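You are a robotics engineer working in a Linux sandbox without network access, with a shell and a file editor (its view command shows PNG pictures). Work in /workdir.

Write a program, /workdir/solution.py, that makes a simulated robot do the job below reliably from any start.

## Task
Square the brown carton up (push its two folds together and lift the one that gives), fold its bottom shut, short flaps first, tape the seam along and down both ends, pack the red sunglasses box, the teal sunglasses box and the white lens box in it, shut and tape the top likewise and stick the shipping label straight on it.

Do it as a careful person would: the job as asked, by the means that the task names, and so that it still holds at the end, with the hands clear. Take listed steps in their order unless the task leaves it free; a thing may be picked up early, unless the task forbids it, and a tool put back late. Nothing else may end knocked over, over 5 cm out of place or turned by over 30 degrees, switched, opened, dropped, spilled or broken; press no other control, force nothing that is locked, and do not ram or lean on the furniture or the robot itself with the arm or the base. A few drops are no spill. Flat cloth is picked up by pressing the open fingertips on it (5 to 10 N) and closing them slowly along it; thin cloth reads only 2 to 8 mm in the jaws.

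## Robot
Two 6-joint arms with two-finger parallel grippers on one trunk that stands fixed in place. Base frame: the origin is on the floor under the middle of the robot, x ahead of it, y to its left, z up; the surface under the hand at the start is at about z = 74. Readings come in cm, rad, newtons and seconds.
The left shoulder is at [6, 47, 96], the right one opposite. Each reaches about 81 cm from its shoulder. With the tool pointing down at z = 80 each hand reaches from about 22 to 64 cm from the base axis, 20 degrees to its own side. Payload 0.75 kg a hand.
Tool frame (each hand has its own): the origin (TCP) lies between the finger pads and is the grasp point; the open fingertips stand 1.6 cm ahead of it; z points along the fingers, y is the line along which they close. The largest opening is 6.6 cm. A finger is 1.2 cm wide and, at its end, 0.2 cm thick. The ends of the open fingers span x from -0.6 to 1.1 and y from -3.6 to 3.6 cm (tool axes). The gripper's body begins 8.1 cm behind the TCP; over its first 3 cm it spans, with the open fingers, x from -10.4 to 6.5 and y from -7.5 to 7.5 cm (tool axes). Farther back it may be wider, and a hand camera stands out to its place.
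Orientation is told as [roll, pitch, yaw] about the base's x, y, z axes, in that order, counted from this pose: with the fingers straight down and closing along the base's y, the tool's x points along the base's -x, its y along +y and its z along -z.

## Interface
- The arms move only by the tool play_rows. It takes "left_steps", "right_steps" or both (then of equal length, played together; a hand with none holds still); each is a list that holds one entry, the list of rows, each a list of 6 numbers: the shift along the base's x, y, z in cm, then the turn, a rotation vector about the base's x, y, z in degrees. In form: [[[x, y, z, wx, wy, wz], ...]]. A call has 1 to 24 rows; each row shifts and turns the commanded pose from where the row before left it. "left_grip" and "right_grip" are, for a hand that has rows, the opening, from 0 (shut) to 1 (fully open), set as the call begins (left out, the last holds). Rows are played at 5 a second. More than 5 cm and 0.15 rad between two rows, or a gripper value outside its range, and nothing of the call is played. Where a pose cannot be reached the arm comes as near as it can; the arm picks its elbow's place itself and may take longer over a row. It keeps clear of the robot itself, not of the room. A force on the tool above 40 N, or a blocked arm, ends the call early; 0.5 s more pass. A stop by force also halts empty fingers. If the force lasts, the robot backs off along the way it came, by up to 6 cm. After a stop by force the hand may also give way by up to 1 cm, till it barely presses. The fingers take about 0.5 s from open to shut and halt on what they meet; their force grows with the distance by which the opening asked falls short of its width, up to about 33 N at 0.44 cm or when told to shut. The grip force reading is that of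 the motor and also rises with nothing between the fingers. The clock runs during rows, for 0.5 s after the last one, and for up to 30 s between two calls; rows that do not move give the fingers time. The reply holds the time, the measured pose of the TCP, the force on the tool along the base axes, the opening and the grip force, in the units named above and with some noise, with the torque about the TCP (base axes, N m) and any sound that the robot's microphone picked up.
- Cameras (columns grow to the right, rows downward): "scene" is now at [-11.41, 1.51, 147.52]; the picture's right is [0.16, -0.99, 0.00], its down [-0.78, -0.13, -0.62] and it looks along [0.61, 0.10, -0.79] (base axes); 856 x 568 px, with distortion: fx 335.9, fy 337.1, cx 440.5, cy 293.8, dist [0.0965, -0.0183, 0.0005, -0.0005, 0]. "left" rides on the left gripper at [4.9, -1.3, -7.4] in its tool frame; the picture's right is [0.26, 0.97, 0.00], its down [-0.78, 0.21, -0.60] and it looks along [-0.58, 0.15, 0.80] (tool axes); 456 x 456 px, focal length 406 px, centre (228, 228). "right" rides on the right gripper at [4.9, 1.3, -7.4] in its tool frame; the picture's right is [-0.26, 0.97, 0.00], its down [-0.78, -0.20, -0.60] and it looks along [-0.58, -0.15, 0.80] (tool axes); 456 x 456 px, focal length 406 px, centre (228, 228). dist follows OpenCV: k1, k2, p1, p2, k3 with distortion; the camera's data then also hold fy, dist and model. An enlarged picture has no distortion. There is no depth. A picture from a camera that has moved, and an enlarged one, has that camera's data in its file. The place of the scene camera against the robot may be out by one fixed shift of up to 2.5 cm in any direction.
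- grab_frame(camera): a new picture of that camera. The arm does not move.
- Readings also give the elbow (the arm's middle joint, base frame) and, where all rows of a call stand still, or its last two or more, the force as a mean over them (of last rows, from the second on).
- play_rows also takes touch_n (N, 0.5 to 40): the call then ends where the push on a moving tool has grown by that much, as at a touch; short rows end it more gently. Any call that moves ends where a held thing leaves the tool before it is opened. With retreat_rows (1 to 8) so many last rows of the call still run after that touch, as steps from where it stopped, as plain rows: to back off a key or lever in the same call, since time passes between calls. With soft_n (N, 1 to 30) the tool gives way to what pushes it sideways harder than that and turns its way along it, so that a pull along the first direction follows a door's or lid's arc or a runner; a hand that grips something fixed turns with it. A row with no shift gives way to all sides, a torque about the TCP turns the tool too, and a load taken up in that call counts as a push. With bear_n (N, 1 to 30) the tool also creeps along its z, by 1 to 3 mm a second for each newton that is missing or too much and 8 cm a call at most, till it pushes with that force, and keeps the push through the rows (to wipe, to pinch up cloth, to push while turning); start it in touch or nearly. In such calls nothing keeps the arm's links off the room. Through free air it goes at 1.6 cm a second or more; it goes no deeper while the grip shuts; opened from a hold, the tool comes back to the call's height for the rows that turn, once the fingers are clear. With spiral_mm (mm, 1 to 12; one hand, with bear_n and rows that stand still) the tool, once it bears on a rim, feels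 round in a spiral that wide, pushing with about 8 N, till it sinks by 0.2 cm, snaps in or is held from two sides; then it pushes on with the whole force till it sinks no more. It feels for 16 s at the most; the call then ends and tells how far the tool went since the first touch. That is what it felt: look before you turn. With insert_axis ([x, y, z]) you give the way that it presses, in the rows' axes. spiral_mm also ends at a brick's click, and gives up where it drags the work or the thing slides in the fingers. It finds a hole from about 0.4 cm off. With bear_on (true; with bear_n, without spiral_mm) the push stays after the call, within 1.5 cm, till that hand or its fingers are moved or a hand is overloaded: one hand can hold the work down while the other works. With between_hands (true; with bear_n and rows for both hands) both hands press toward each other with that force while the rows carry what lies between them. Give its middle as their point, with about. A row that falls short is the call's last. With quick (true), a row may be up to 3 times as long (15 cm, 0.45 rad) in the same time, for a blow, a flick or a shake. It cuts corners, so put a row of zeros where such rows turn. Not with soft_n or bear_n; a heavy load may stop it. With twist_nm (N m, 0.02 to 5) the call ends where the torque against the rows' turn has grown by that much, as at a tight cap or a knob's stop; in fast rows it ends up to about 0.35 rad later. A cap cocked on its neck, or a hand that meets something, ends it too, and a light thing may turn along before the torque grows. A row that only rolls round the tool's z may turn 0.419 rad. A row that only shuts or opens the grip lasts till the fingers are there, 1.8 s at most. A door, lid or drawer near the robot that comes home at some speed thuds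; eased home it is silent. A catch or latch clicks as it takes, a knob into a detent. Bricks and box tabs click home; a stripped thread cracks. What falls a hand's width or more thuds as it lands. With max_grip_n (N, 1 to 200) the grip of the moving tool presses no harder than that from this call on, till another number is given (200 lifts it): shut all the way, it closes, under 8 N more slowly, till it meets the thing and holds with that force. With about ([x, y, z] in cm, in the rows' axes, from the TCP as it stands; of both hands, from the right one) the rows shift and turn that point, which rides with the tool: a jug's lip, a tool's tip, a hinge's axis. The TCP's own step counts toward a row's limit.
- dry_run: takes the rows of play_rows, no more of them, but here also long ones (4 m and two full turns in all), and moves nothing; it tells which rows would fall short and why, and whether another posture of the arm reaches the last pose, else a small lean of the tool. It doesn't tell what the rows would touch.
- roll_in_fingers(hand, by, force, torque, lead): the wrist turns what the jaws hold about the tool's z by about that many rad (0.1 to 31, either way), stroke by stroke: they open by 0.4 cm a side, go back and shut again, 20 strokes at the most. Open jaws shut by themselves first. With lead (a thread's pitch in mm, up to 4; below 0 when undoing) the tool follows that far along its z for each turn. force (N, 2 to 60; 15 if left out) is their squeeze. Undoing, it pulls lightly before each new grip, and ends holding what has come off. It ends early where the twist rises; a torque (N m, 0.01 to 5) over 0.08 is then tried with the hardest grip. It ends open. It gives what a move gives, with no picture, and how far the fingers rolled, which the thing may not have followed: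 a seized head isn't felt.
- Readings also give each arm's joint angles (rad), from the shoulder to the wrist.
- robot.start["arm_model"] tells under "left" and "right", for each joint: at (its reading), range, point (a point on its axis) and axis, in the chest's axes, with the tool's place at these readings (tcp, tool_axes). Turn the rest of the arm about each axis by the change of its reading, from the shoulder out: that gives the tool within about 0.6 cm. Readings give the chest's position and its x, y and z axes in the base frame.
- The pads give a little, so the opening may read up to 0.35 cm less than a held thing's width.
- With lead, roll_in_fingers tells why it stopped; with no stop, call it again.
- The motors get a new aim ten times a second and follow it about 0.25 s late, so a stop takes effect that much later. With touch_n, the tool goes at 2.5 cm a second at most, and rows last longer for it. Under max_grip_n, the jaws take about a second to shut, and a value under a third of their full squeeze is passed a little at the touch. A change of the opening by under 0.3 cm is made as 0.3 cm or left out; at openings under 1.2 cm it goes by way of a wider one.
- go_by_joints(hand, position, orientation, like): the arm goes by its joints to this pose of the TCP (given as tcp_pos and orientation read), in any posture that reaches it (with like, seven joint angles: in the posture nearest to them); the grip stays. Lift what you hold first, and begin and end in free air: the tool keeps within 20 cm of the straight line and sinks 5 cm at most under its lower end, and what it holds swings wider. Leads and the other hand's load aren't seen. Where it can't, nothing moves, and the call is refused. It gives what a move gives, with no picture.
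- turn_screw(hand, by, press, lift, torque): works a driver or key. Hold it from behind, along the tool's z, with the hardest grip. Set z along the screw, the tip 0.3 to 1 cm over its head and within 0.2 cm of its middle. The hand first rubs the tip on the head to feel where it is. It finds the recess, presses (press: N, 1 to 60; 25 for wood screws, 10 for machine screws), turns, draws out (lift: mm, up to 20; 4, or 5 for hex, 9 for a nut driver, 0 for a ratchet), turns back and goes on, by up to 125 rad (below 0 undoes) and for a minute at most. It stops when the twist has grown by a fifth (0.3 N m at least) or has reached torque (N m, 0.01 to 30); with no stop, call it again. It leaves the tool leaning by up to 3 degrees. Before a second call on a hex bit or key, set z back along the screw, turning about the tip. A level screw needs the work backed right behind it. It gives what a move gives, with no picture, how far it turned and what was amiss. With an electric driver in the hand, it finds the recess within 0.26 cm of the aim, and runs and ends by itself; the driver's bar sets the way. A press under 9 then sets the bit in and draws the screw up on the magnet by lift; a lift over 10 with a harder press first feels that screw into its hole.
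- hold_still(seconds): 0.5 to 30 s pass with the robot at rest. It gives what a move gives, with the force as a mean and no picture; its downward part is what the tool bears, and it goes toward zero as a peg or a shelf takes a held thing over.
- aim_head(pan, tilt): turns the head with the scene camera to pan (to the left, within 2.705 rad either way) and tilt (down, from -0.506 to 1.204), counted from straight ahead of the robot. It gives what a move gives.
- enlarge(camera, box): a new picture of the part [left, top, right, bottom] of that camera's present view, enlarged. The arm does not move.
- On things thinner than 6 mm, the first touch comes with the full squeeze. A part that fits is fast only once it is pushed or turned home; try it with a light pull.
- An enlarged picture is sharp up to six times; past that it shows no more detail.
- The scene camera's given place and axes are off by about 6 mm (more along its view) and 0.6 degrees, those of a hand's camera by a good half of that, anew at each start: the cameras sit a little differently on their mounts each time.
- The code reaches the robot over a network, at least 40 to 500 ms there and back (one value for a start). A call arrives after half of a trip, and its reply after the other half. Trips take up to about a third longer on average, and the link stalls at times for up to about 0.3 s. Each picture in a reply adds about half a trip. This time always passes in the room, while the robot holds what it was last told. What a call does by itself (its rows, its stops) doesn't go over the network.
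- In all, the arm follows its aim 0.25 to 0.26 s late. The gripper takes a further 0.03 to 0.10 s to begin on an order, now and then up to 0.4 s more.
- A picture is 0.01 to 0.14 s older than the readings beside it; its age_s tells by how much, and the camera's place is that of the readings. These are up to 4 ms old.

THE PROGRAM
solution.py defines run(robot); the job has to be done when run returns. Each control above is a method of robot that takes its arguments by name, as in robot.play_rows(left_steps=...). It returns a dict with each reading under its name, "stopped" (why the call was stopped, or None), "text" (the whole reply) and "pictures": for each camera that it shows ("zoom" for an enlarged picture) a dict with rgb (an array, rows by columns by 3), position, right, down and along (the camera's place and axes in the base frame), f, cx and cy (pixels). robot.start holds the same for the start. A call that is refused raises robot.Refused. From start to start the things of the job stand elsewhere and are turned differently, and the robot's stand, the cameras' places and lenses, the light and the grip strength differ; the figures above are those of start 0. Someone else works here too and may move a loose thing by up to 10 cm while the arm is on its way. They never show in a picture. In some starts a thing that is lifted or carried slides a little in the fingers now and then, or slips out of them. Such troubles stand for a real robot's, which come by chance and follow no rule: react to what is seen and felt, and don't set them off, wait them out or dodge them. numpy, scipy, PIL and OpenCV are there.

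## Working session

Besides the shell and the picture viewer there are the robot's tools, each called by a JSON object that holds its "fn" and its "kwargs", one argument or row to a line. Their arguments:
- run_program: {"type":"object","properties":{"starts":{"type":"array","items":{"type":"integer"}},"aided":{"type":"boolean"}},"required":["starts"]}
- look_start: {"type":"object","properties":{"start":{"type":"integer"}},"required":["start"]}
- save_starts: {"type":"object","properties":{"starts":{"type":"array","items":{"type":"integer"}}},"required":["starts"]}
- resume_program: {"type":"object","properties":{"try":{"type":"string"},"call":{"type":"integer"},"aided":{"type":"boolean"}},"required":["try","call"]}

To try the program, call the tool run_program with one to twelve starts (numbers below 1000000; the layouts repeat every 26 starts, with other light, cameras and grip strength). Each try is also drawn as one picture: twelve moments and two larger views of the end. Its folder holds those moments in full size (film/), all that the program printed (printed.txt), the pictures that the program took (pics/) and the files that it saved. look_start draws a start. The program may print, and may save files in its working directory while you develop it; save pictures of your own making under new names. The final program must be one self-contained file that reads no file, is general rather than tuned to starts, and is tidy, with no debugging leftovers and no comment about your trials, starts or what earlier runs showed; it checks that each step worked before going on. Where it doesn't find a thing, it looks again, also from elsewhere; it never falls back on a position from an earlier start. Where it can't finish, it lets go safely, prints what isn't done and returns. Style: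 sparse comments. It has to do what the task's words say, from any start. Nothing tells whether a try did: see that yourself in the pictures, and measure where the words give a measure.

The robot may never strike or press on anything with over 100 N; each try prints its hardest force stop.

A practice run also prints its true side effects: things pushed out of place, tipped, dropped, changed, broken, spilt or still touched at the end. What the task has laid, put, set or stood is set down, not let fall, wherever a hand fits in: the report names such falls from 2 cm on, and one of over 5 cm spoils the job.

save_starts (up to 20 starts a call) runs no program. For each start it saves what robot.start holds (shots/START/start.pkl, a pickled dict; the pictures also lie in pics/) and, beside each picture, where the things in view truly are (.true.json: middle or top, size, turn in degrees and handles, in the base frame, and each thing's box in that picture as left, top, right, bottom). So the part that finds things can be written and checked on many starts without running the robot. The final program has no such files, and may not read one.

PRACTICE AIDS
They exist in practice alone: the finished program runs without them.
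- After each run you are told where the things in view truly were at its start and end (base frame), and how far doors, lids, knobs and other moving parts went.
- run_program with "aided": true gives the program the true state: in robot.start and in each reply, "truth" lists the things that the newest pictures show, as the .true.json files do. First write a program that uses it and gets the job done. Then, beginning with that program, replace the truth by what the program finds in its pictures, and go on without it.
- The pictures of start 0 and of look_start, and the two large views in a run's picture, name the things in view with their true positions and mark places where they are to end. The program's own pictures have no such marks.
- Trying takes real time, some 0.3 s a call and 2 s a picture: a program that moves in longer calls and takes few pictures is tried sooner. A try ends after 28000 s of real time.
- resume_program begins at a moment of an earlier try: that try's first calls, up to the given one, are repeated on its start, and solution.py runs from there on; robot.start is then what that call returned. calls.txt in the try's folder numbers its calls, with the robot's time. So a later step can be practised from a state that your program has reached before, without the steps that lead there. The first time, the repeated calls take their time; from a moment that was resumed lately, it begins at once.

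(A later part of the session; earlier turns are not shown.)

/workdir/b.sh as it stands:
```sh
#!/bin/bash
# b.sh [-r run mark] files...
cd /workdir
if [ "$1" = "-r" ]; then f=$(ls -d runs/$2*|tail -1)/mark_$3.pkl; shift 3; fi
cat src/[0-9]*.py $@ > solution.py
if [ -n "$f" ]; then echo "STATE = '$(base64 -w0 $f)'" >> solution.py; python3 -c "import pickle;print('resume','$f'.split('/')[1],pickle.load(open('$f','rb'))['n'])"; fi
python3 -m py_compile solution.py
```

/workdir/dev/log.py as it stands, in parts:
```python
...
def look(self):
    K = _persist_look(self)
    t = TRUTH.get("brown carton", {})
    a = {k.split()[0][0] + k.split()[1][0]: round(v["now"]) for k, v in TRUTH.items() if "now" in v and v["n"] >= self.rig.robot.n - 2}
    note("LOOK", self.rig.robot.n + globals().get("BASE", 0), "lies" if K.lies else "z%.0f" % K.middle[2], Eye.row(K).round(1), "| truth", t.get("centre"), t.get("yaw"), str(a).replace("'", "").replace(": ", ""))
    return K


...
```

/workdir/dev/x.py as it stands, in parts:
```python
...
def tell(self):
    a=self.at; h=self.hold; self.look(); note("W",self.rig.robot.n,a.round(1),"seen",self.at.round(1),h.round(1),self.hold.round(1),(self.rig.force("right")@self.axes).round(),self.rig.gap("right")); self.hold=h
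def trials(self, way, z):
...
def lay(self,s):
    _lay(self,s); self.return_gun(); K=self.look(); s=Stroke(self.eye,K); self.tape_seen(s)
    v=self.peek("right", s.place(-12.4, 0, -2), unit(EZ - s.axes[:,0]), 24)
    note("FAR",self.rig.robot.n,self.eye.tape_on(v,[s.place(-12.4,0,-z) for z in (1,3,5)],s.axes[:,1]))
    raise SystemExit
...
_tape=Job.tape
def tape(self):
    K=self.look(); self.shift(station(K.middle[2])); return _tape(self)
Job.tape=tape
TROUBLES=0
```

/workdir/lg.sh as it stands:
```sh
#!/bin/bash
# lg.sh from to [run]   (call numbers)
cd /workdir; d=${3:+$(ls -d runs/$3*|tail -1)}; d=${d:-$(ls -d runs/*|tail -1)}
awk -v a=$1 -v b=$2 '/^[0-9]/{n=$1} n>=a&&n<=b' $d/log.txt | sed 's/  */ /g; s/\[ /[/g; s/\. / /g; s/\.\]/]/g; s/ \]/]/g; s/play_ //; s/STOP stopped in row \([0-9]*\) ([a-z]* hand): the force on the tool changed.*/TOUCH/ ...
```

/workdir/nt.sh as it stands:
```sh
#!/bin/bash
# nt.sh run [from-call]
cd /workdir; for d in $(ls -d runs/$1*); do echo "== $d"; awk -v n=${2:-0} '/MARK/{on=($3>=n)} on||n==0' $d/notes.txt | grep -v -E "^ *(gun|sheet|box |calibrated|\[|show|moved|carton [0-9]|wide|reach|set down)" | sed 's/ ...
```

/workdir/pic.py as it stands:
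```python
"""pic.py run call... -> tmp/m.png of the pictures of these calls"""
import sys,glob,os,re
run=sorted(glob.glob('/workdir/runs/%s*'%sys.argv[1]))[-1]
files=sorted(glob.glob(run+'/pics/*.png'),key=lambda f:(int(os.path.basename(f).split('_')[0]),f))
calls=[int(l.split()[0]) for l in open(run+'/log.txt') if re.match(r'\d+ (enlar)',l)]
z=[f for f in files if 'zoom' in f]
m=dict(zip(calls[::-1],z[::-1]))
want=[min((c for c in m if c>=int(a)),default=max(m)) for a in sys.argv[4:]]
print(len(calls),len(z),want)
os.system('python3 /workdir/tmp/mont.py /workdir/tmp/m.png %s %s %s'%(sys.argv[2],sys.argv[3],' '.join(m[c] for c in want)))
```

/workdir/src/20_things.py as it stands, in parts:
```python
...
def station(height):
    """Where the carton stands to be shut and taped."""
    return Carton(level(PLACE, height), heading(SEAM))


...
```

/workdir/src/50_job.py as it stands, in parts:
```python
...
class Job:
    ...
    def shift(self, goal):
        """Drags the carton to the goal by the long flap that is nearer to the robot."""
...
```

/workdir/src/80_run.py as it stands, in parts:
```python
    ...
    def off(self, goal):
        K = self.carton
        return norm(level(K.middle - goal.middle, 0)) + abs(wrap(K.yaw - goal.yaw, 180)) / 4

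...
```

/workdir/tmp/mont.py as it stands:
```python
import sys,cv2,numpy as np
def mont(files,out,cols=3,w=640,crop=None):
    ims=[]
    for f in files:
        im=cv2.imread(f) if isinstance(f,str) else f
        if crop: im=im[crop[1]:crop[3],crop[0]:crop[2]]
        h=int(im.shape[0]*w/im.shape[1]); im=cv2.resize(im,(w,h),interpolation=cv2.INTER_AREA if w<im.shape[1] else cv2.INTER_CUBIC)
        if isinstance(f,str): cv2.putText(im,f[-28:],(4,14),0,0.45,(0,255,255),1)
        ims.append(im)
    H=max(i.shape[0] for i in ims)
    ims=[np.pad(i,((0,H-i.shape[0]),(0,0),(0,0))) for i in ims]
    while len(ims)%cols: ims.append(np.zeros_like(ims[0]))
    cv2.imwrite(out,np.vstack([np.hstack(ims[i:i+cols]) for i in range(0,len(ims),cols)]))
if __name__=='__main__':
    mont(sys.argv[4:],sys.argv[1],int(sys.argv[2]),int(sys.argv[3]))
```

```bash
cd /workdir && ./lg.sh 1 70 090 | tail -48 | cut -c1-130; grep gun runs/090*/notes.txt; python3 pic.py 090 2 600 59 60; cat src/40_eye.py
```

```text
13 {left_grip: 0.0, max_grip_n: 200} L d[0 -0 0] tip[30.3 -6.7 95.3] F[-2 1 4] g0.3 
14 L d[0 0 0] tip[30.3 -6.7 95.3] F[-2 -0 2] g0.3 
15 L d[2.6 -4.6 0.4] tip[33 -11 96] F[-2 3 -0] g0.3 
16 L d[0 0 -0.2] tip[33.1 -11.1 95.9] F[-2 3 1] g0.3 
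17 {left_grip: 0.38} L d[0 -0 0] tip[33 -11.1 95.9] F[-0 -0 0] g2.4 
18 L d[-4 6 0.5] tip[29.4 -5.4 94.7] F[1 -2 -1] g2.4 
19 L d[18.9 39.5 40] tip[49.6 34.6 137] F[3 -1 1] g2.4 
20 go_by {hand: left} L d[0 0 0] tip[28.3 36.6 105.9] F[1 -1 0] g2.4 
21 L d[-2 14.8 -0.1] tip[26.4 51.6 106] F[3 1 1] g2.4 
22 R d[0 0 0] tip[27.6 -52.3 106] F[0 -0 -0] g0.0 
23 enlar {camera: scene} 
24 enlar {camera: scene} 
25 grab_ {camera: scene} 
26 enlar {camera: scene} 
27 {right_grip: 0.7} R d[0 -0 -0] tip[27.6 -52.3 106] F[1 0 1] g4.6 
28 R d[14 5.3 -10.4] tip[42.1 -46.2 96.2] F[0 -0 2] g4.6 
29 R d[2.7 -7.4 -9.7] tip[45.2 -54.1 86.8] F[0 -1 0] g4.6 
30 R d[-1.5 -2.2 -2.6] tip[43.7 -56.4 84] F[0 -1 1] g4.6 
31 R d[-0.1 0.1 -2.1] tip[43.6 -56.5 81.9] F[0 1 0] g4.6 
32 {touch_n: 9} R d[-0.2 0.4 -7.2] tip[42.9 -55.8 74.5] F[-1 1 2] g4.6 
33 enlar {camera: scene} 
34 R d[0.5 -0.3 0.3] tip[43.4 -56.1 74.7] F[-2 1 1] g4.6 
35 {right_grip: 0.0, max_grip_n: 200} R d[0 0 0] tip[43.4 -56.2 74.6] F[-5 1 5] g2.2 
36 R d[0.5 -0.4 15.4] tip[43.7 -56.5 88.2] F[1 1 -7] g2.2 
37 {left_grip: 1.0} L d[0 0 -0] tip[26.1 51.5 106] F[1 1 1] g6.6 
38 L d[18.8 -29.3 -1.8] tip[45.3 22.5 104.2] F[-2 2 -0] g6.6 
39 L d[-10.9 -27.7 -3.4] tip[34.7 -5.7 100.6] F[-1 4 -1] g6.6 
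40 L d[0.1 0.1 -6] tip[34.9 -6 95.8] F[0 -1 5] g6.6 
41 {left_grip: 0.61} L d[0.1 0 -2.5] tip[34.9 -6.2 93.9] F[0 -1 8] g4.0 
42 {left_grip: 0.45} L d[0.1 0 -2.7] tip[35.2 -6.3 92.7] F[-4 4 16] g2.9 
43 R d[11.3 11.8 10] tip[55.4 -44.6 99.1] F[-4 1 -4] g2.2 
44 R d[2 14 12.1] tip[57.7 -30.5 111.3] F[-5 0 -7] g2.2 
45 R d[-0.9 3.2 2.8] tip[56.8 -27 114.1] F[-3 -1 -5] g2.2 
46 enlar {camera: scene} 
47 R d[-0.1 0.3 -10.4] tip[56.6 -26.9 102.9] F[3 0 -3] g2.2 
48 R d[0 0.7 0.8] tip[56.5 -26.2 103.3] F[-1 -1 -6] g2.2 
49 R d[0.2 0.2 0.4] tip[56.7 -26 104.3] F[-3 -1 -4] g2.2 
50 R d[-0.3 0.4 0] tip[56.5 -25.6 104.2] F[1 -0 -3] g2.2 
51 R d[-0.4 0.3 0] tip[56.3 -25.2 104] F[4 1 -2] g2.2 
52 R d[-0.4 0.3 0] tip[56 -24.8 103.5] F[5 -0 -3] g2.2 
53 R d[-0.3 0.4 0] tip[55.8 -24.5 103.2] F[5 1 -4] g2.2 
54 R d[-0.3 0.4 0] tip[55.5 -24.1 103.2] F[5 0 -3] g2.2 
55 R d[-0.3 0.4 0] tip[55.3 -24 103.2] F[7 -1 -4] g2.2 
56 R d[-0.3 0.4 0] tip[55 -23.7 103.2] F[6 -1 -4] g2.2 
57 R d[-0.3 0.4 0] tip[54.8 -23.5 103.2] F[7 -2 -3] g2.2 
58 R d[-0.3 0.4 0] tip[54.5 -23.1 103.3] F[8 -2 -4] g2.2 
59 R d[-0.3 0.4 0] tip[54.3 -22.7 103.2] F[7 -2 -4] g2.3 
60 enlar {camera: scene} 
   gun [ 38.85 -55.88 -12.08] [ 51.12 -55.69  79.8 ] -10.850390832813291
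   gap gun 2.18
   TROUBLE 60 the tape gun isn't to be seen in the hand
8 9 [60, 60]


def blobs(mask, least):
    """The pixels (column, row) of each patch, the largest first."""
    count, labels, stats, _ = cv2.connectedComponentsWithStats(mask.astype(np.uint8))
    order = sorted(range(1, count), key=lambda i: -stats[i, 4])
    return [np.argwhere(labels == i)[:, ::-1] for i in order[:6] if stats[i, 4] >= least]


def opened(mask, pixels):
    return cv2.morphologyEx(mask.astype(np.uint8), cv2.MORPH_OPEN, np.ones((int(pixels) | 1,) * 2, np.uint8)) > 0


def filled(pixels):
    """The middle of a patch's hull."""
    m = cv2.moments(cv2.convexHull(pixels.astype(np.int32)))
    return vec(m["m10"], m["m01"]) / max(m["m00"], 1)


class Eye:
    def __init__(self, rig):
        self.rig, self.correction, self.frame = rig, np.zeros(6), None
        self.sightings, self.touches = [], {}

    # ------------------------------------------------------------ pictures

    def scene(self):
        self.frame = self.rig.robot.grab_frame(camera="scene")["pictures"]["scene"]
        return View(self.frame, self.correction)

    def zoom(self, p, radius, scale=0.5):
        whole = View(self.frame, self.correction)
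        half = np.minimum(radius * whole.pixels_per_cm(p) * vec(1.4, 1), whole.size / 2)
        middle = np.clip(whole.project(p), half, whole.size - half)
        box = [int(c) for c in np.r_[middle - half, middle + half]]
        return View(self.rig.robot.enlarge(camera="scene", box=box)["pictures"]["zoom"], self.correction, scale)

    def closer(self, view, p, radius):
        return self.zoom(p, radius) if view.whole else view

    def hand(self, side, scale=0.7):
        picture = self.rig.robot.grab_frame(camera=side)["pictures"][side]
        (p, R), (q, S) = self.rig.reading(side), self.rig.pose(side)
        at = vec(*picture["position"])
        return View(picture, np.r_[q + S @ R.T @ (at - p) - at, rotvec(S @ R.T)], scale)

    def arms(self, view):
        balls = np.vstack([self.rig.balls(side, tips=True) for side in SIDES])
        if view.origin[0] > 0:
            return ndimage.binary_dilation(view.colour("black") > 0.7, iterations=3)
        near = ndimage.binary_dilation(view.cover(balls + [0, 0, 0, 1.5]) & (view.colour("black") > 0.5), iterations=3)
        return view.cover(balls - [0, 0, 0, 1]) | near

    # ------------------------------------------------------------ the scene camera's place

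    def fingertips(self, side):
        """Notes where the foremost corner of the shut fingertips is seen, if it stands out."""
        rig = self.rig
        p, R = rig.tip(side), rig.pose(side)[1]
        view = self.zoom(p - R[:, 2], 7)
        cm, at = view.pixels_per_cm(p), view.project(p)
        way = unit(at - view.project(p - R[:, 2]))
        corner = vec(0.55 * np.sign((view.project(p + R[:, 0]) - at) @ way), 0, 1.6)
        for patch in blobs(opened(view.colour("black") > 0.5, 3), 4 * cm * cm):
            patch = patch[(np.abs((patch - at) @ (way[1], -way[0])) < 3.5 * cm) & ((patch - at) @ way > -5 * cm)]
            if len(patch) > cm * cm:
                along, across = patch @ way, patch @ (way[1], -way[0])
                end = patch[along > along.max() - 0.15 * cm].mean(0) + 0.14 * cm * way
                widths = [np.ptp(across[along > along.max() - d * cm]) / cm for d in (0.5, 1.5)]
                if widths[0] < 1.2 and 0.9 < widths[1] < 2.6 and norm(end - at) < 4.5 * cm:
                    self.sightings.append((side, rig.angles(side, rig.reading(side)), corner, end, view))
                    return

    def calibrate(self, *touching):
        """Finds the joints' offsets and the scene camera's true place from the sightings, and from fingertips on the table."""
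        self.touches.update({side: self.rig.angles(side, self.rig.reading(side)) for side in touching})

        def misses(x):
            found, offsets = [x / np.r_[[1.5] * 3, [0.4] * 3, [1.3] * 12]], dict(zip(SIDES, (x[6:12], x[12:])))
            for side, q, corner, pixel, view in self.sightings:
                p, R = reached(side, q + offsets[side])
                seen = view.project((p + R @ corner - view.origin - x[:3]) @ spin(x[3:6]) + view.origin)
                found.append((seen - pixel) / view.pixels_per_cm(p) / 0.15)
            for side, q in self.touches.items():
                p, R = reached(side, q + offsets[side])
                found.append([(p[2] + 1.6 * R[2, 2] - 0.55 * abs(R[2, 0]) - TABLE) / 0.2])
            return np.concatenate(found)

        x = least_squares(misses, np.zeros(18), loss="soft_l1", f_scale=1.5).x
        self.correction, self.rig.offsets = x[:6], dict(zip(SIDES, (x[6:12], x[12:])))
        note("calibrated", x, len(self.sightings), np.median(np.abs(0.15 * misses(x)[18:])).round(2), 0.2 * misses(x)[-2:])

    # ------------------------------------------------------------ the table and what lies on it

    def table(self):
        """The table's near and left edge; the stand may hide the near one, so that is reckoned from the far one."""
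        view = self.scene()
        xs, ys = np.arange(32, 106, 0.25), np.arange(-92, 58, 0.25)
        rows, columns, _ = view.index(np.stack(np.meshgrid(xs, ys, [TABLE], indexing="ij"), -1)[:, :, 0])
        log = np.log(blur(view.rgb, 0.7)[rows, columns] + 4)
        yellow = log[..., 1] - log[..., 2]

        def end(lines, places, least):
            step = np.median(np.clip(lines[:, :-4] - lines[:, 4:], -0.1, 0.1), axis=0) * (places[2:-2] > least)
            return places[2 + int(np.argmax(ndimage.gaussian_filter1d(step, 2)))]

        self.edge = end((yellow + 0.3 * log[..., 1])[xs < 84], ys, 22)
        self.near = end(yellow.T[(ys > self.edge - 26) & (ys < self.edge - 2)], xs, 80) - TABLE_DEPTH
        return self.near, self.edge

    def spots(self, view, likeness, z, size, avoid=(), within=None):
        """The places over the table, at this height, where a patch of about this size stands out most."""
        xs, ys = np.arange(self.near - 8, self.near + 48, 0.5), np.arange(self.edge - 124, self.edge + 4, 0.5)
        places = np.stack(np.meshgrid(xs, ys, [z], indexing="ij"), -1)[:, :, 0]
        seen = view.at(likeness, places).astype(np.float32)
        for box in avoid:
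            seen *= distance(places, box) > 0
        if within:
            seen *= distance(places, within) < 0
        peaks = blur(seen, 0.7 * size) - 0.7 * blur(seen, 2.2 * size)
        tops = np.argwhere((peaks == ndimage.maximum_filter(peaks, int(2 * size))) & (peaks > max(0.08, 0.4 * peaks.max())))
        return [places[i, j] for i, j in sorted(tops, key=lambda t: -peaks[tuple(t)])[:8]]

    def sheet(self, view, p, yaw):
        view = self.closer(view, p, 11)
        match = Match(view, p, "white", 0.25, self.arms(view) & (view.origin[0] < 0))
        q, score, share = match.search(lambda q: box_panels(q, LABEL, p[2]), (p[0], p[1], yaw), (1.5, 1.5, 25), 1200)
        label = Item(q, q[2], LABEL)
        label.centre[2] = p[2]
        note("sheet", q, score, share)
        return label if share > 0.55 and score > 20 else None

    def label_on_feeder(self, view):
        dark, front = blur(view.colour("black"), 1), np.array([(-3.5, y, -z) for y in (-2, 0, 2) for z in (4, 5, 6)])
        spots = [p for p in self.spots(view, view.colour("white"), LABEL_HEIGHT, 8) if view.at(dark, p + front).mean() > 0.25]
        return next(filter(None, (self.sheet(view, p, 0) for p in spots)), None)

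    def label_on(self, K):
        view = self.scene()
        spots = self.spots(view, view.colour("white"), K.top[2], 8, within=block(K.top, K.axes, (26, 19, 2)))
        return self.sheet(view, spots[0], K.yaw) if spots else None

    def hub(self, view):
        """The red hub of the tape roll of the lying gun."""
        cm, found = view.pixels_per_cm(vec(48, -50, 80)), []
        red = blobs(opened(view.colour("red") > 0.5, 3), 8 * cm * cm)
        for ring in blobs(view.colour("orange") > 0.5, 8 * cm * cm):
            hull = cv2.convexHull(ring.astype(np.int32))
            found += [view.on_plane(filled(p), TABLE + GUN[2]) for p in red if cv2.pointPolygonTest(hull, tuple(filled(p)), False) > 0]
        return found[0] if found else None

    def gun(self, view):
        hub = self.hub(view)
        if hub is None:
            return None
        view = self.closer(view, hub - 5 * EX, 15)
        hub = self.hub(view) if self.hub(view) is not None else hub
        for patch in blobs(view.colour("red") > 0.5, 12 * view.pixels_per_cm(hub) ** 2):
            handle = view.on_plane(patch.mean(0), TABLE + 3)
            if 9 < norm(level(hub - handle, 0)) < 17:
                match = Match(view, handle, "red", 0.4, self.arms(view))
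                q = match.search(lambda q: box_panels(q, GUN_HANDLE, TABLE + 1.3), (*handle[:2], azimuth(hub - handle)), (1, 1, 12), 600)[0]
                yaw = azimuth(hub - level(q, 0)) - azimuth(vec(*GUN_PARTS[1][0]) - GUN_PARTS[0][0])
                note("gun", q, hub, yaw)
                if abs(wrap(q[2] - yaw)) < 12:
                    return Item(hub - turn(EZ, q[2]) @ GUN_PARTS[1][0], q[2], GUN)
        return None

    def gun_held(self, hold):
        """How the gun sits in the right hand."""
        p, R = self.rig.pose("right")

        def shape(holds):
            middles, axes = gun_in_hand(holds)
            return p + middles @ R.T, R @ axes

        middle, axes = shape(hold)
        view = self.zoom(middle + axes @ (7, -1, 0), 14)
        match = GunMatch(view, middle, "red", 2, np.zeros(view.rgb.shape[:2], bool))
        hold, _, self.share = match.search(shape, hold, (0.8, 0.5, 5, 6))
        if self.share < 0.4 or np.abs(hold[2:]).max() > 25:
            raise Trouble("the tape gun isn't to be seen in the hand")
        return hold

    @staticmethod
    def fit_box(match, name, guess, spread, size):
        q, score, share = match.search(lambda q: box_panels(q, size, TABLE, name != "white"), guess, spread, 600)
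        return score * (1.06 if tuple(size) == BOXES[name] else 1), share, Item(q, q[2], size)

    def boxes(self, view, names, avoid, K):
        """The boxes on the table, on whichever face they lie."""
        found = {}
        before = self.shape(K)(self.row(K)[None])[0] if K.corner > 14 else ()
        match = Match(view, vec(45, 10, TABLE), "red", 0.4, self.arms(view), before)
        for name in names:
            x, y, z = BOXES[name]
            likeness = view.colour(name)
            match.colour = 0.4 * (2 * likeness - 1)
            fits = [self.fit_box(match, name, (p[0], p[1], 0), (x / 10, x / 10, 60), BOXES[name]) for p in self.spots(view, likeness, TABLE + 3.5, (x + y) / 2.5, avoid)]
            for _, _, item in sorted(fits, key=lambda f: -f[0])[:2]:
                close = self.closer(view, item.centre, x / 2 + 5)
                fine = Match(close, item.centre, name, 0.4, self.arms(close), before)
                fits = [self.fit_box(fine, name, (*item.centre[:2], item.yaw), (0.6, 0.6, 8), size) for size in [(x, y, z), (x, z, y)] + [(y, z, x), (z, y, x)] * (x < 10)]
                score, share, item = max(fits, key=lambda f: f[0])
                note("box", name, [(round(f[0]), round(f[1], 2)) for f in fits])
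                if share > 0.5 and score > 1.5 * x:
                    found[name] = item
                    break
        return found

    def inside(self, view, K):
        """The boxes that are to be seen in the open carton."""
        grid = K.middle + np.array(list(product(np.arange(-11, 11.1, 0.5), np.arange(-7.5, 7.6, 0.5), [-0.8]))) @ K.axes.T
        areas = {name: 0.25 * view.at(opened(view.colour(name) > 0.5, view.pixels_per_cm(K.middle) * 0.6), grid).sum() for name in BOXES}
        note("inside", areas)
        return {name for name, area in areas.items() if area > 5}

    # ------------------------------------------------------------ the carton

    @staticmethod
    def shape(K):
        return lambda q: carton_panels(q, None if K.lies else K.middle[2], K.based)

    @staticmethod
    def row(K):
        return vec(*(K.foot if K.lies else K.middle)[:2], K.yaw, K.corner, *K.flaps.values())

    def fit_carton(self, match, K, far=1.0):
        fixed, free = K.sealed or K.lies and not K.based, not K.based and min(K.flaps.values()) < 60
        spread = (4 * far, 4 * far, 12 * far, 9 * far * free) + (12 * (not fixed),) * 4
        q, score, share = match.search(self.shape(K), self.row(K), spread, int(2500 * far))
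        if K.lies:
            seen, share = Carton.lying(q, wrap(q[2]), max(q[3], 2), K.based), share / np.interp(q[3], [6, 14], [0.62, 1])
        else:
            seen = Carton(level(q, K.middle[2]), heading(q[2]), EZ, q[3], dict(zip(FLAPS, q[4:])))
        return score, share, seen

    def carton(self, K, others=()):
        """The carton near where it is expected; else anywhere, and also as it may be after a mishap."""
        view = self.zoom(K.middle, 27)
        score, share, seen = self.fit_carton(Match(view, K.middle, "brown", 0.08, self.arms(view)), K)
        note("carton", round(score), round(share, 2))
        if share < 0.66 or norm(seen.middle - K.middle) > 8:
            view = self.zoom(vec(42, -10, TABLE + 6), 38, 0.7)
            match = Match(view, K.middle, "brown", 0.08, self.arms(view))
            fits = [self.fit_carton(match, other, 2.5) for other in (seen, *others)]
            note("wide", [(round(f[0]), round(f[1], 2)) for f in fits])
            score, share, seen = max(fits, key=lambda f: f[0])
        if share < 0.45:
            raise Trouble("the carton isn't to be seen")
        return seen

    def moved(self, shape, row, p, radius, colour, weight):
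        """Whether a shape is clearly seen somewhere else than where it was."""
        view, fixed = self.zoom(p, radius), [0] * (len(row) - 3)
        match = Match(view, p, colour, weight, self.arms(view))
        q, score, _ = match.search(shape, row, [4, 4, 10] + fixed, 1500)
        here = match.search(shape, row, [0.2, 0.2, 0.5] + fixed, 30)[1]
        note("moved?", colour, (q - row)[:3], round(score), round(here))
        return norm((q - row)[:3] / (1, 1, 4)) > 1.3 and score > here + 0.4 * radius

    def carton_moved(self, K):
        return self.moved(self.shape(K), self.row(K), K.middle, 27, "brown", 0.08)

    def box_moved(self, name, item):
        return self.moved(lambda q: box_panels(q, item.size, TABLE, name != "white"), vec(*item.centre[:2], item.yaw), item.centre, 16, name, 0.4)

    def tape_on(self, view, points, across):
        """Whether each of the points has tape on it."""
        orange = view.colour("orange")
        return np.mean([view.at(orange, np.array(points) + d * across) for d in np.linspace(-1.2, 1.2, 5)], axis=0) > 0.4
```

```bash
cd /workdir && ls runs/090*/pics; cat pic.py; sed -n '/class GunMatch/,$p' src/30_sight.py; cat tmp/g9.py
```

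```text
520_zoom.json
520_zoom.png
521_scene.json
521_scene.png
524_zoom.json
524_zoom.png
530_zoom.json
530_zoom.png
543_zoom.json
543_zoom.png
544_zoom.json
544_zoom.png
545_scene.json
545_scene.png
546_zoom.json
546_zoom.png
553_zoom.json
553_zoom.png
567_zoom.json
567_zoom.png
581_zoom.json
581_zoom.png
"""pic.py run call... -> tmp/m.png of the pictures of these calls"""
import sys,glob,os,re
run=sorted(glob.glob('/workdir/runs/%s*'%sys.argv[1]))[-1]
files=sorted(glob.glob(run+'/pics/*.png'),key=lambda f:(int(os.path.basename(f).split('_')[0]),f))
calls=[int(l.split()[0]) for l in open(run+'/log.txt') if re.match(r'\d+ (enlar)',l)]
z=[f for f in files if 'zoom' in f]
m=dict(zip(calls[::-1],z[::-1]))
want=[min((c for c in m if c>=int(a)),default=max(m)) for a in sys.argv[4:]]
print(len(calls),len(z),want)
os.system('python3 /workdir/tmp/mont.py /workdir/tmp/m.png %s %s %s'%(sys.argv[2],sys.argv[3],' '.join(m[c] for c in want)))
class GunMatch(Match):
    """Fits the rims of the roll, its hub and the roller, and the edge of the tape between them. A shape gives the gun's middle and axes."""
    PIECES = np.array(ring(3.8, 1, -2.4, 5.35, 32) + ring(3.8, 1, 2.4, 5.35, 32) + ring(3.8, 1, 2.4, 3.75, 24) + 2 * ring(14.2, -5.1, 2.5, 1.3, 12)
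                      + [(p, vec(0.4, -0.8, 0)) for p in np.linspace((9.2, 2.1, 2.4), (12.8, -5.2, 2.4), 8)])
    HUB = np.array(ring(3.8, 1, 2.4, 2.6, 12))[:, 0]

    def score(self, shape, q, level):
        middles, axes = shape(q)
        points, ways = np.einsum("nij,pkj->knpi", axes, self.PIECES)
        points += middles[:, None]
        rows, columns, seen = self.view.index(points)
        seen[:, :32] &= (np.cross(ways[:, :32], axes[:, None, :, 2]) * (self.view.origin - points[:, :32])).sum(2) > 0
        d = self.view.project(points + ways) - self.view.project(points - ways)
        share = np.linalg.norm(self.PIECES[:, 1], axis=1) * 2 * (seen & self.open[rows, columns])
        found = (self.levels[level][np.rint(np.arctan2(d[..., 1], d[..., 0]) * 12 / np.pi).astype(int) % 12, rows, columns] * share).sum(1)
        rows, columns, _ = self.view.index(middles[:, None] + self.HUB @ axes.transpose(0, 2, 1))
        return 2 * (found - 0.25 * share.sum(1)) + self.colour[rows, columns].sum(1), found / (share.sum(1) + 20)
__name__='x'
exec(open('/workdir/tmp/g8.py').read())
def gun_in(pose,q):
    p,R=pose
    A=R@GUN_HELD.T@Rotation.from_rotvec(np.radians(np.c_[-0.72*q[:,3],q[:,2:4]])).as_matrix()
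    return p-np.einsum('nij,nj->ni',A,GUN_GRIP+np.c_[q[:,0],0.02*q[:,3]+0.15,q[:,1]]),A
R_=pickle.load(open('/workdir/runs/085_start3/rec.pkl','rb'))
for r in R_[::2]:
    v=view_of(r); c,A=true_pose(r); t=time.time()
    v.rgb=cv2.resize(v.rgb,None,fx=.5,fy=.5,interpolation=cv2.INTER_AREA); v.f=v.f*.5; v.centre=.5*(v.centre+.5)-.5; v.size=v.size//2
    m=GunMatch(v,c,'orange',0,np.zeros(v.rgb.shape[:2],bool))
    q,s,sh=m.search(lambda q:gun_in(r['pose'],q),(-0.8,-0.3,-3,0),(0.8,0.5,5,6),2500)
    cc,AA=gun_in(r['pose'],q[None]); cc,AA=cc[0],AA[0]
    print(r['n'],q,round(s),round(sh,2),'err roller',(cc+AA@ROLLER-c-A@ROLLER)@r['axes'],'rot',rotvec(AA@A.T)@r['axes'],round(time.time()-t,1))
```

View /workdir/tmp/m.png

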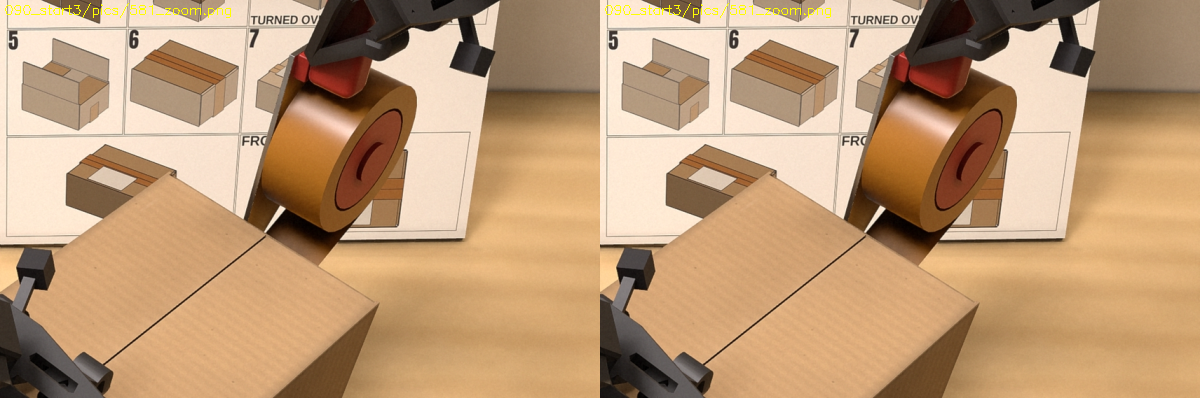

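```bash
cd /workdir && python3 - <<'EOF'
s=open('dev/x.py').read()
s=s.replace("h=self.hold; self.look();","h=self.hold; a[0]>0 and self.look();")
open('dev/x.py','w').write(s)
EOF
./b.sh -r 083_start3 461 dev/log.py dev/x.py
```

```text
resume 083_start3 461
```

{"fn": "resume_program", "kwargs": {
  "try": "083_start3",
  "call": 461
}}

```text
start 3: the program ran to its end; ended at 1074 s after 37 calls; force stops 0; side effects: none; picture: runs/091_start3/film.png
truly, at the start (base frame, cm): brown carton middle [36.1, -19.7, 74.2], turned -96.0 degrees; red sunglasses box middle [41.6, 1.4, 76.1], turned -11.0 degrees; brown carton inside top [31.7, -19.2, 82.8], turned -96.0 degrees; teal sunglasses box middle [32.8, 22.2, 76.1], turned 84.0 degrees; white lens box middle [60.5, -5.2, 76.0], turned 81.0 degrees; shipping label middle [50.1, 18.3, 81.5], turned -101.0 degrees; brown carton left wall middle [36.5, -16.2, 74.9], turned to 2.0 degrees (shut 90.0, open 0.0); brown carton left top flap middle [45.4, -17.2, 74.9], turned to 0.0 degrees (shut 90.0, open 0.0); brown carton left bottom flap middle [27.6, -15.2, 74.9], turned to 0.0 degrees (shut 90.0, open 0.0); brown carton front top flap middle [45.4, -20.7, 74.2], turned to 0.0 degrees (shut 90.0, open 0.0); brown carton front bottom flap middle [26.8, -18.6, 74.2], turned to 0.0 degrees (shut 90.0, open 0.0); brown carton back wall middle [34.2, -36.6, 75.2], turned to 178.0 degrees (shut 90.0, open 0.0); brown carton back top flap middle [43.6, -37.6, 75.2], turned to 0.0 degrees (shut 90.0, open 0.0); brown carton back bottom flap middle [24.9, -35.5, 75.2], turned to 0.0 degrees (shut 90.0, open 0.0); label feeder middle [52.7, 17.8, 77.7], turned -101.0 degrees; carton leaflet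 middle [76.3, -23.7, 87.3], turned -88.0 degrees
truly, at the end (base frame, cm): brown carton middle [33.0, -18.3, 87.6], turned -46.0 degrees; red sunglasses box middle [50.4, 31.3, 76.1], turned 2.0 degrees; teal sunglasses box middle [30.2, 31.2, 76.1], turned 2.0 degrees; white lens box middle [27.0, 19.6, 76.0], turned 112.0 degrees; shipping label middle [50.1, 18.3, 81.5], turned -101.0 degrees; red tape gun middle [45.6, -60.8, 76.9], turned 31.0 degrees; brown carton right top flap middle [47.7, -21.0, 78.7], turned to 1.2 degrees (shut 90.0, open 0.0); brown carton right bottom flap middle [44.7, -17.9, 92.5], turned to 87.6 degrees (shut 90.0, open 0.0); brown carton front top flap middle [33.0, -18.3, 78.3], turned to 0.1 degrees (shut 90.0, open 0.0); brown carton front bottom flap middle [35.5, -15.9, 95.3], turned to 53.0 degrees (shut 90.0, open 0.0)
truly, parts that move: brown carton left wall turns from 90 (shut) to 0 (open) degrees: 2 at the start, 2 to 89.9 on the way, 89.8 at the end; brown carton left top flap turns from 90 (shut) to 0 (open) degrees: 0 at the start, -1.1 to 0 on the way, -1.1 at the end; brown carton left bottom flap turns from 90 (shut) to 0 (open) degrees: 0 at the start, 0 to 88.2 on the way, 87.6 at the end; brown carton front top flap turns from 90 (shut) to 0 (open) degrees: 0 at the start, 0 to 0.1 on the way, 0.1 at the end; brown carton front bottom flap turns from 90 (shut) to 0 (open) degrees: 0 at the start, 0 to 56 on the way, 53 at the end; brown carton back wall turns from 90 (shut) to 0 (open) degrees: 178 at the start, 90.1 to 178 on the way, 90.2 at the end; brown carton back top flap turns from 90 (shut) to 0 (open) degrees: 0 at the start, 0 to 2.2 on the way, 1.2 at the end; brown carton back bottom flap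 turns from 90 (shut) to 0 (open) degrees: 0 at the start, 0 to 53.2 on the way, 52.8 at the end
tape: stopped in row 20 (right hand): the held thing left the tool; the commanded pose is now the measured one
FAILED tape the bottom stopped in row 20 (right hand): the held thing left the tool; the commanded pose is now the measured one
cpu 3
```

```bash
cd /workdir && ./nt.sh 091
```

```text
== runs/091_start3
@462 LOOK 465 z88 [38.1 -10.2 -42.6 89.5 85.9 86.8 52.6 55.6] | truth None None {}
 pinch [0.29]
 LOOK 485 z88 [39.1 -12.3 -47.2 89.6 87.6 89.5 53.4 54.1] | truth None None {}
 tape [0 0 0 0 0 0 0 0 0 0 0 0 0 0]
 plan right 1.3 
 gap gun 2.18
 TROUBLE 37 stopped in row 20 (right hand): the held thing left the tool; the commanded pose is now the measured one
```

```bash
cd /workdir && python3 - <<'EOF'
s=open('dev/x.py').read()
s=s.replace("K=self.look(); self.shift(station(K.middle[2])); return _tape(self)","K=self.look()\n    if self.off(station(K.middle[2]))>3.5 and 'sh' not in self.done: self.shift(station(K.middle[2])); self.done.insert(0,'sh')\n    return _tape(self)").replace("TROUBLES=0","TROUBLES=1")
open('dev/x.py','w').write(s)
EOF
./b.sh -r 083_start3 461 dev/log.py dev/x.py
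```

```text
resume 083_start3 461
```

{"fn": "resume_program", "kwargs": {
  "try": "083_start3",
  "call": 461
}}

```text
start 3: the program ran to its end; ended at 1193 s after 90 calls; force stops 0; side effects: white lens box was let fall 3 cm into its place; picture: runs/092_start3/film.png
truly, at the start (base frame, cm): brown carton middle [36.1, -19.7, 74.2], turned -96.0 degrees; red sunglasses box middle [41.6, 1.4, 76.1], turned -11.0 degrees; brown carton inside top [31.7, -19.2, 82.8], turned -96.0 degrees; teal sunglasses box middle [32.8, 22.2, 76.1], turned 84.0 degrees; white lens box middle [60.5, -5.2, 76.0], turned 81.0 degrees; shipping label middle [50.1, 18.3, 81.5], turned -101.0 degrees; brown carton left wall middle [36.5, -16.2, 74.9], turned to 2.0 degrees (shut 90.0, open 0.0); brown carton left top flap middle [45.4, -17.2, 74.9], turned to 0.0 degrees (shut 90.0, open 0.0); brown carton left bottom flap middle [27.6, -15.2, 74.9], turned to 0.0 degrees (shut 90.0, open 0.0); brown carton front top flap middle [45.4, -20.7, 74.2], turned to 0.0 degrees (shut 90.0, open 0.0); brown carton front bottom flap middle [26.8, -18.6, 74.2], turned to 0.0 degrees (shut 90.0, open 0.0); brown carton back wall middle [34.2, -36.6, 75.2], turned to 178.0 degrees (shut 90.0, open 0.0); brown carton back top flap middle [43.6, -37.6, 75.2], turned to 0.0 degrees (shut 90.0, open 0.0); brown carton back bottom flap middle [24.9, -35.5, 75.2], turned to 0.0 degrees (shut 90.0, open 0.0); label feeder middle [52.7, 17.8, 77.7], turned -101.0 degrees; carton leaflet middle [76.3, -23.7, 87.3], turned -88.0 degrees
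truly, at the end (base frame, cm): brown carton middle [34.3, -18.1, 87.6], turned -45.0 degrees; red sunglasses box middle [50.4, 31.3, 76.1], turned 2.0 degrees; teal sunglasses box middle [30.2, 31.2, 76.1], turned 2.0 degrees; white lens box middle [27.0, 19.6, 76.0], turned 112.0 degrees; shipping label middle [50.1, 18.3, 81.5], turned -101.0 degrees; brown carton right wall middle [49.1, -20.6, 87.6], turned to 89.4 degrees (shut 90.0, open 0.0); brown carton right bottom flap middle [46.0, -17.5, 92.5], turned to 88.0 degrees (shut 90.0, open 0.0); red tape gun middle [64.5, -45.0, 78.9], turned 90.0 degrees; brown carton front bottom flap middle [36.7, -15.7, 95.3], turned to 53.1 degrees (shut 90.0, open 0.0); brown carton right top flap middle [49.0, -20.6, 78.7], turned to 0.4 degrees (shut 90.0, open 0.0); brown carton back bottom flap middle [44.2, -8.4, 95.3], turned to 53.3 degrees (shut 90.0, open 0.0); carton leaflet middle [76.7, -23.6, 87.3], turned -87.0 degrees; brown carton back wall middle [46.6, -5.9, 87.6], turned to 90.6 degrees (shut 90.0, open 0.0); brown carton left bottom flap middle [34.8, -6.5, 92.5], turned to 87.9 degrees (shut 90.0, open 0.0); brown carton front top flap middle [34.4, -18.0, 78.3], turned to 2.2 degrees (shut 90.0, open 0.0); brown carton back top flap middle [46.6, -6.0, 78.3], turned to 1.5 degrees (shut 90.0, open 0.0)
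truly, parts that move: brown carton left wall turns from 90 (shut) to 0 (open) degrees: 2 at the start, 2 to 89.8 on the way, 89.4 at the end; brown carton left top flap turns from 90 (shut) to 0 (open) degrees: 0 at the start, -1.1 to 0 on the way, -1.1 at the end; brown carton left bottom flap turns from 90 (shut) to 0 (open) degrees: 0 at the start, 0 to 90 on the way, 87.9 at the end; brown carton front top flap turns from 90 (shut) to 0 (open) degrees: 0 at the start, -4.5 to 2.2 on the way, 2.2 at the end; brown carton front bottom flap turns from 90 (shut) to 0 (open) degrees: 0 at the start, 0 to 90.3 on the way, 53.1 at the end; brown carton back wall turns from 90 (shut) to 0 (open) degrees: 178 at the start, 90.2 to 178 on the way, 90.6 at the end; brown carton back top flap turns from 90 (shut) to 0 (open) degrees: 0 at the start, -0.2 to 8.6 on the way, 1.5 at the end; brown carton back bottom flap turns from 90 (shut) to 0 (open) degrees: 0 at the start, 0 to 90.3 on the way, 53.3 at the end
tape: stopped in row 18 (right hand): the held thing left the tool; the commanded pose is now the measured one
tape: the tape gun isn't to be seen
FAILED tape the bottom the tape gun isn't to be seen
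cpu 9
```

```bash
cd /workdir && ./nt.sh 092
```

```text
== runs/092_start3
@462 LOOK 465 z88 [38.1 -10.2 -42.6 89.5 85.9 86.8 52.6 55.6] | truth None None {}
 pinch [0.26]
 LOOK 485 z88 [39.4 -12.4 -45 89.4 84.3 87.9 56.7 54] | truth None None {}
 tape [0 0 0 0 0 0 0 0 0 0 0 0 0 0]
 plan right 1.26 
 gap gun 2.18
 plan left 1.88 
 plan left 2.0 
 TROUBLE 45 stopped in row 18 (right hand): the held thing left the tool; the commanded pose is now the measured one
@514 LOOK 517 z88 [39.8 -12.5 -45.4 89.4 85.2 88 52.2 54.7] | truth None None {}
 LOOK 520 z88 [39.7 -12.6 -45.8 89.5 85.4 86.4 54.6 54.7] | truth None None {}
 tape [0 0 0 0 0 0 0 0 0 0 0 0 0 0]
 pair 2.0 [(30, 40, 0), (30, -20, 90)]
@531 LOOK 536 z88 [40.3 -12.1 -45.5 88.7 86.3 86.6 51.7 55.7] | truth None None {}
 LOOK 539 z88 [40.2 -12.1 -46.3 89.9 85.5 87.6 55.1 54.4] | truth None None {}
 tape [0 0 0 0 0 0 0 0 0 0 0 0 0 0]
 plan right 2.0 
 plan right 2.0 
 plan right 2.0 
 plan right 2.0 
 TROUBLE 90 the tape gun isn't to be seen
```

```bash
cd /workdir && ./lg.sh 35 48 092; grep -n -E "^(49[0-9]|50[0-9]) " runs/092*/calls.txt | cut -c1-150 | tail -14; ls runs/092*/ runs/092*/film
```

```text
35 R d[0.5 -0.2 0.4] tip[43.4 -56.1 74.6] F[-2 1 -1] g4.6 
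36 {right_grip: 0.0, max_grip_n: 200} R d[0 0 0] tip[43.4 -56.2 74.6] F[-1 0 0] g2.2 
37 R d[0.5 -0.4 15.4] tip[43.7 -56.5 88.4] F[0 -0 -6] g2.2 
38 {left_grip: 1.0} L d[0 0 -0] tip[26.2 51.6 106.1] F[2 0 1] g6.6 
39 L d[19 -29.3 -1.7] tip[45.3 22.4 104.2] F[-2 2 0] g6.6 
40 L d[-10.9 -27.7 -3.4] tip[34.8 -5.7 100.6] F[-1 4 0] g6.6 
41 L d[0.1 0.1 -6] tip[35.1 -6.1 95.7] F[1 0 4] g6.6 
42 {left_grip: 0.61} L d[0.1 0 -2.5] tip[35.2 -6.1 93.9] F[0 -1 8] g4.0 
43 {left_grip: 0.45} L d[0.1 0 -2.7] tip[35.3 -6.4 92.7] F[-3 4 19] g3.0 
44 R d[11.2 11.1 9.5] tip[55.3 -45.3 98.9] F[-3 0 -4] g2.2 
45 R d[2.8 13.4 11.5] tip[58.4 -35.3 107.7] F[0 0 1] g0.0 STOP stopped in row 18 (right hand): the held thing left the tool
46 {left_grip: 0.76} L d[0 -0 0] tip[35.3 -6.5 92.8] F[-1 1 5] g5.0 
47 {right_grip: 0.45} R d[0 -0 0] tip[58.3 -35.3 107.6] F[1 0 1] g3.0 
48 L d[-0.1 -0 2.5] tip[35.3 -6.6 94.1] F[1 0 2] g5.1 
496:496 1069.4 s play_rows
497:497 1070.6 s play_rows
498:498 1075.3 s play_rows
499:499 1076.4 s play_rows
500:500 1081.9 s play_rows
501:501 1085.5 s play_rows
502:502 1087.3 s play_rows
503:503 1088.8 s play_rows
504:504 1090.4 s play_rows
505:505 1095.9 s play_rows
506:506 1100.3 s play_rows
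507:507 1101.8 s play_rows
508:508 1102.8 s play_rows
509:509 1103.8 s play_rows
runs/092_start3/:
calls.txt
film
film.png
log.txt
mark_462.pkl
mark_514.pkl
mark_531.pkl
notes.txt
pics
printed.txt
solution.py

runs/092_start3/film:
00_1003s.png
01_1004s.png
02_1004s.png
03_1048s.png
04_1048s.png
05_1104s.png
06_1104s.png
07_1166s.png
08_1166s.png
09_1179s.png
10_1179s.png
11_1193s.png
```

View /workdir/runs/092_start3/film.png

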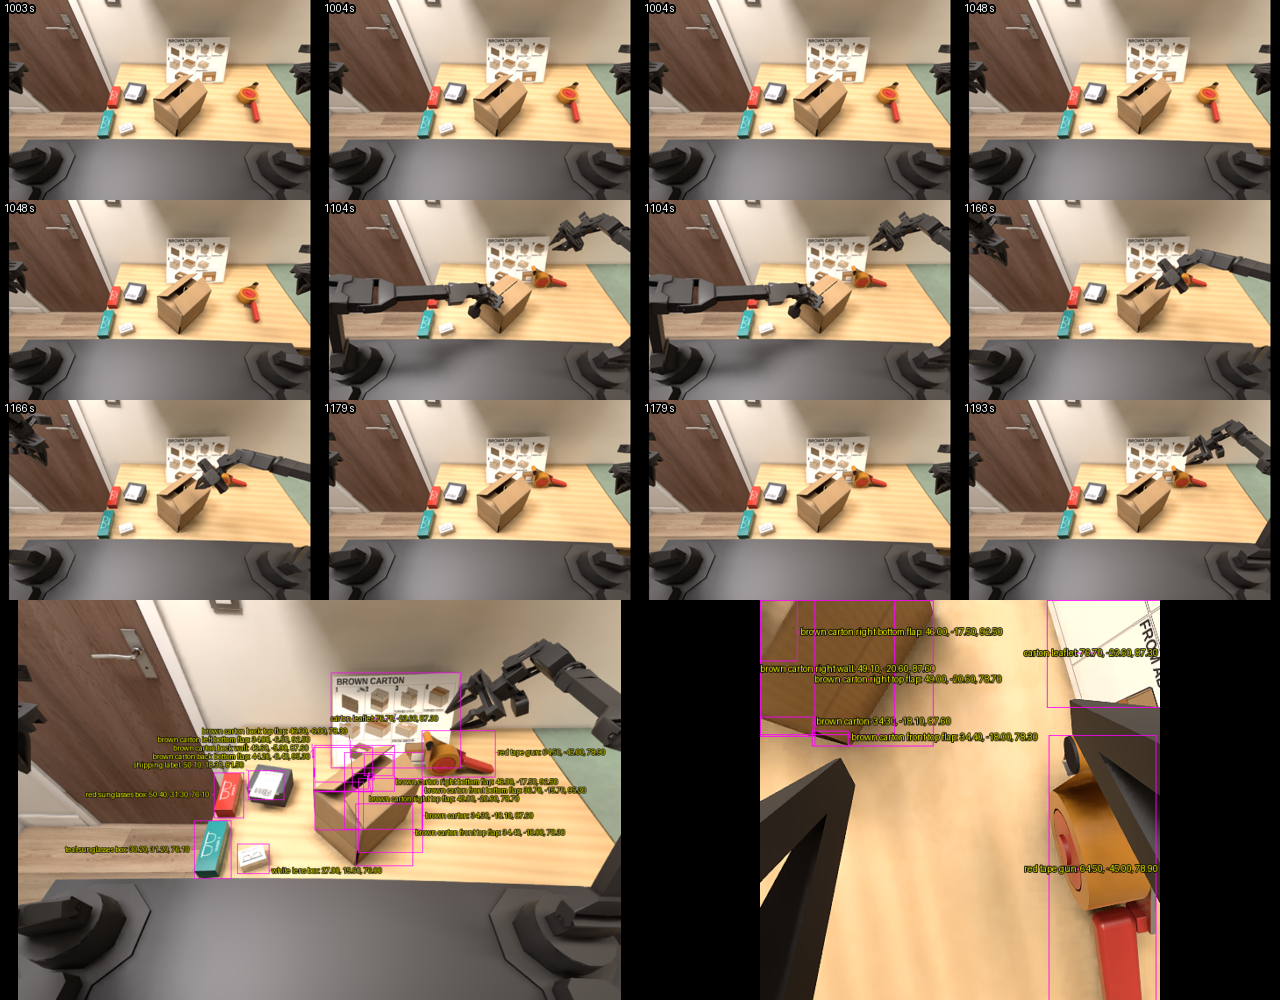

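```bash
cd /workdir && cat dev/gun.py; for d in runs/0[4-9]*; do n=$(grep -c "left the tool" $d/log.txt 2>/dev/null); [ "${n:-0}" != 0 ] && { echo $d; grep -B3 "left the tool" $d/log.txt | sed 's/  */ /g; s/\[ /[/g; s/STOP stopped in//; s/: the held.*/ SLIP/; s/play_ //' | cut -c1-120; }; done | head -90
```

```text
HELD = leaning(0, 49, 180)


def gun_pose(roller, way, rise):
    A = gun_axes(way, rise)
    return roller + A @ (GUN_GRIP[0] - ROLLER), A @ HELD


def gun_note(j, tag, show=True):
    g = j.rig; K = j.carton
    if show: j.eye.show(tag, K.top + 2 * EZ, 20)
    p, R = g.pose("right"); A = R @ HELD.T
    c, B, w = j.eye.gun_in_hand(A)
    F = np.column_stack([-K.a, -K.b, EZ])
    note("   gun", tag, "err", w.round(0), "roller", ((c + B @ ROLLER - K.top) @ F).round(1), "read", ((p + A @ (ROLLER - GUN_GRIP[0]) - K.top) @ F).round(1), "gap", g.gap("right"), [k for k in j.eye.T if "tape" in k and "gun" not in k])
    return c + B @ ROLLER - (p + A @ (ROLLER - GUN_GRIP[0]))


def loaded(j):
    j.rig.load["right"] = np.c_[(GUN_BALLS[:, :3] - GUN_GRIP[0]) @ HELD, GUN_BALLS[:, 3]]
    j.items.pop("gun", None)
runs/051_start1
6 {'left_grip': 0.45} L d[0. 0. -1.7] tip[35.2 -5.6 92.9] F[-3. 2. 14.] g3.0 
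7 grab_ {'camera': 'scene'} 
8 enlar {'camera': 'scene'} 
9 R d[18.4 17.3 14.2] tip[58. -45.2 100.4] F[0. -0. 0.] g0.0  row 17 (right hand) SLIP
runs/062_start1
1 R d[14.5 12. 11.2] tip[55.5 -46.5 98.7] F[-0. -0. -0.] g0.0  row 21 (right hand) SLIP
runs/066_start1
23 {'touch_n': 9} L d[0. 0. -4.] tip[59.3 5.8 75.3] F[-5. 4. 1.] g6.6 
24 {'left_grip': 0.0, 'max_grip_n': 10} L d[0. 0. 0.] tip[59.4 5.7 75.2] F[-3. 4. 2.] g5.1 
25 {'left_grip': 0.0} L d[0. 0. 0.] tip[59.4 5.7 75.2] F[-4. 4. 4.] g5.1 
26 L d[0. 0. 8.] tip[58.9 6.1 80.3] F[2. -2. -2.] g3.9  row 4 (left hand) SLIP
runs/068_start1
29 {'touch_n': 9} L d[0. 0. -4.] tip[43.6 19.9 75.7] F[0. -0. 1.] g6.6 
30 {'left_grip': 0.0, 'max_grip_n': 10} L d[0. 0. 0.] tip[43.5 19.9 75.6] F[-2. 0. 4.] g5.3 
31 {'left_grip': 0.0} L d[0. 0. 0.] tip[43.5 19.9 75.6] F[-2. 2. 4.] g5.3 
32 L d[0. 0. 8.] tip[42.8 20.3 81.5] F[0. 0. -3.] g4.6  row 4 (left hand) SLIP
runs/069_start1
59 {'left_grip': 0.0, 'max_grip_n': 10} L d[0. 0. 0.] tip[40.7 31.6 75.6] F[1. 1. 4.] g4.9 
60 {'left_grip': 0.0} L d[0. 0. 0.] tip[40.7 31.6 75.6] F[1. 1. 4.] g4.9 
61 L d[0. 0. 8.] tip[39.9 31.8 81.9] F[-1. -0. -2.] g4.9 
62 L d[0.9 -29.3 22.2] tip[45.2 19.8 89.5] F[-0. 1. 1.] g2.8  row 10 (left hand) SLIP
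runs/082_start3
97 enlar {'camera': 'scene'} 
98 {'left_grip': 0.0, 'max_grip_n': 10} L d[0. -0. 0.] tip[32.6 23.2 75.6] F[-1. 1. 5.] g5.3 
99 {'left_grip': 0.0} L d[0. -0. 0.] tip[32.6 23.2 75.6] F[-0. 1. 5.] g5.3 
100 L d[-0.1 -0.1 8. ] tip[31.9 23.6 82.1] F[0. 0. -1.] g4.1  row 4 (left hand) SLIP
runs/091_start3
34 enlar {'camera': 'scene'} 
35 R d[0.5 -0.2 0.4] tip[43.4 -56.1 74.5] F[-1. 0. 0.] g4.6 
36 {'right_grip': 0.0, 'max_grip_n': 200} R d[0. 0. 0.] tip[43.4 -56.2 74.5] F[-3. 0. 1.] g2.2 
37 R d[0.5 -0.4 15.4] tip[44. -56.5 88.7] F[0. 0. -1.] g0.0  row 20 (right hand) SLIP
runs/092_start3
42 {'left_grip': 0.61} L d[0.1 0. -2.5] tip[35.2 -6.1 93.9] F[0. -1. 8.] g4.0 
43 {'left_grip': 0.45} L d[0.1 0. -2.7] tip[35.3 -6.4 92.7] F[-3. 4. 19.] g3.0 
44 R d[11.2 11.1 9.5] tip[55.3 -45.3 98.9] F[-3. 0. -4.] g2.2 
45 R d[2.8 13.4 11.5] tip[58.4 -35.3 107.7] F[0. 0. 1.] g0.0  row 18 (right hand) SLIP
```

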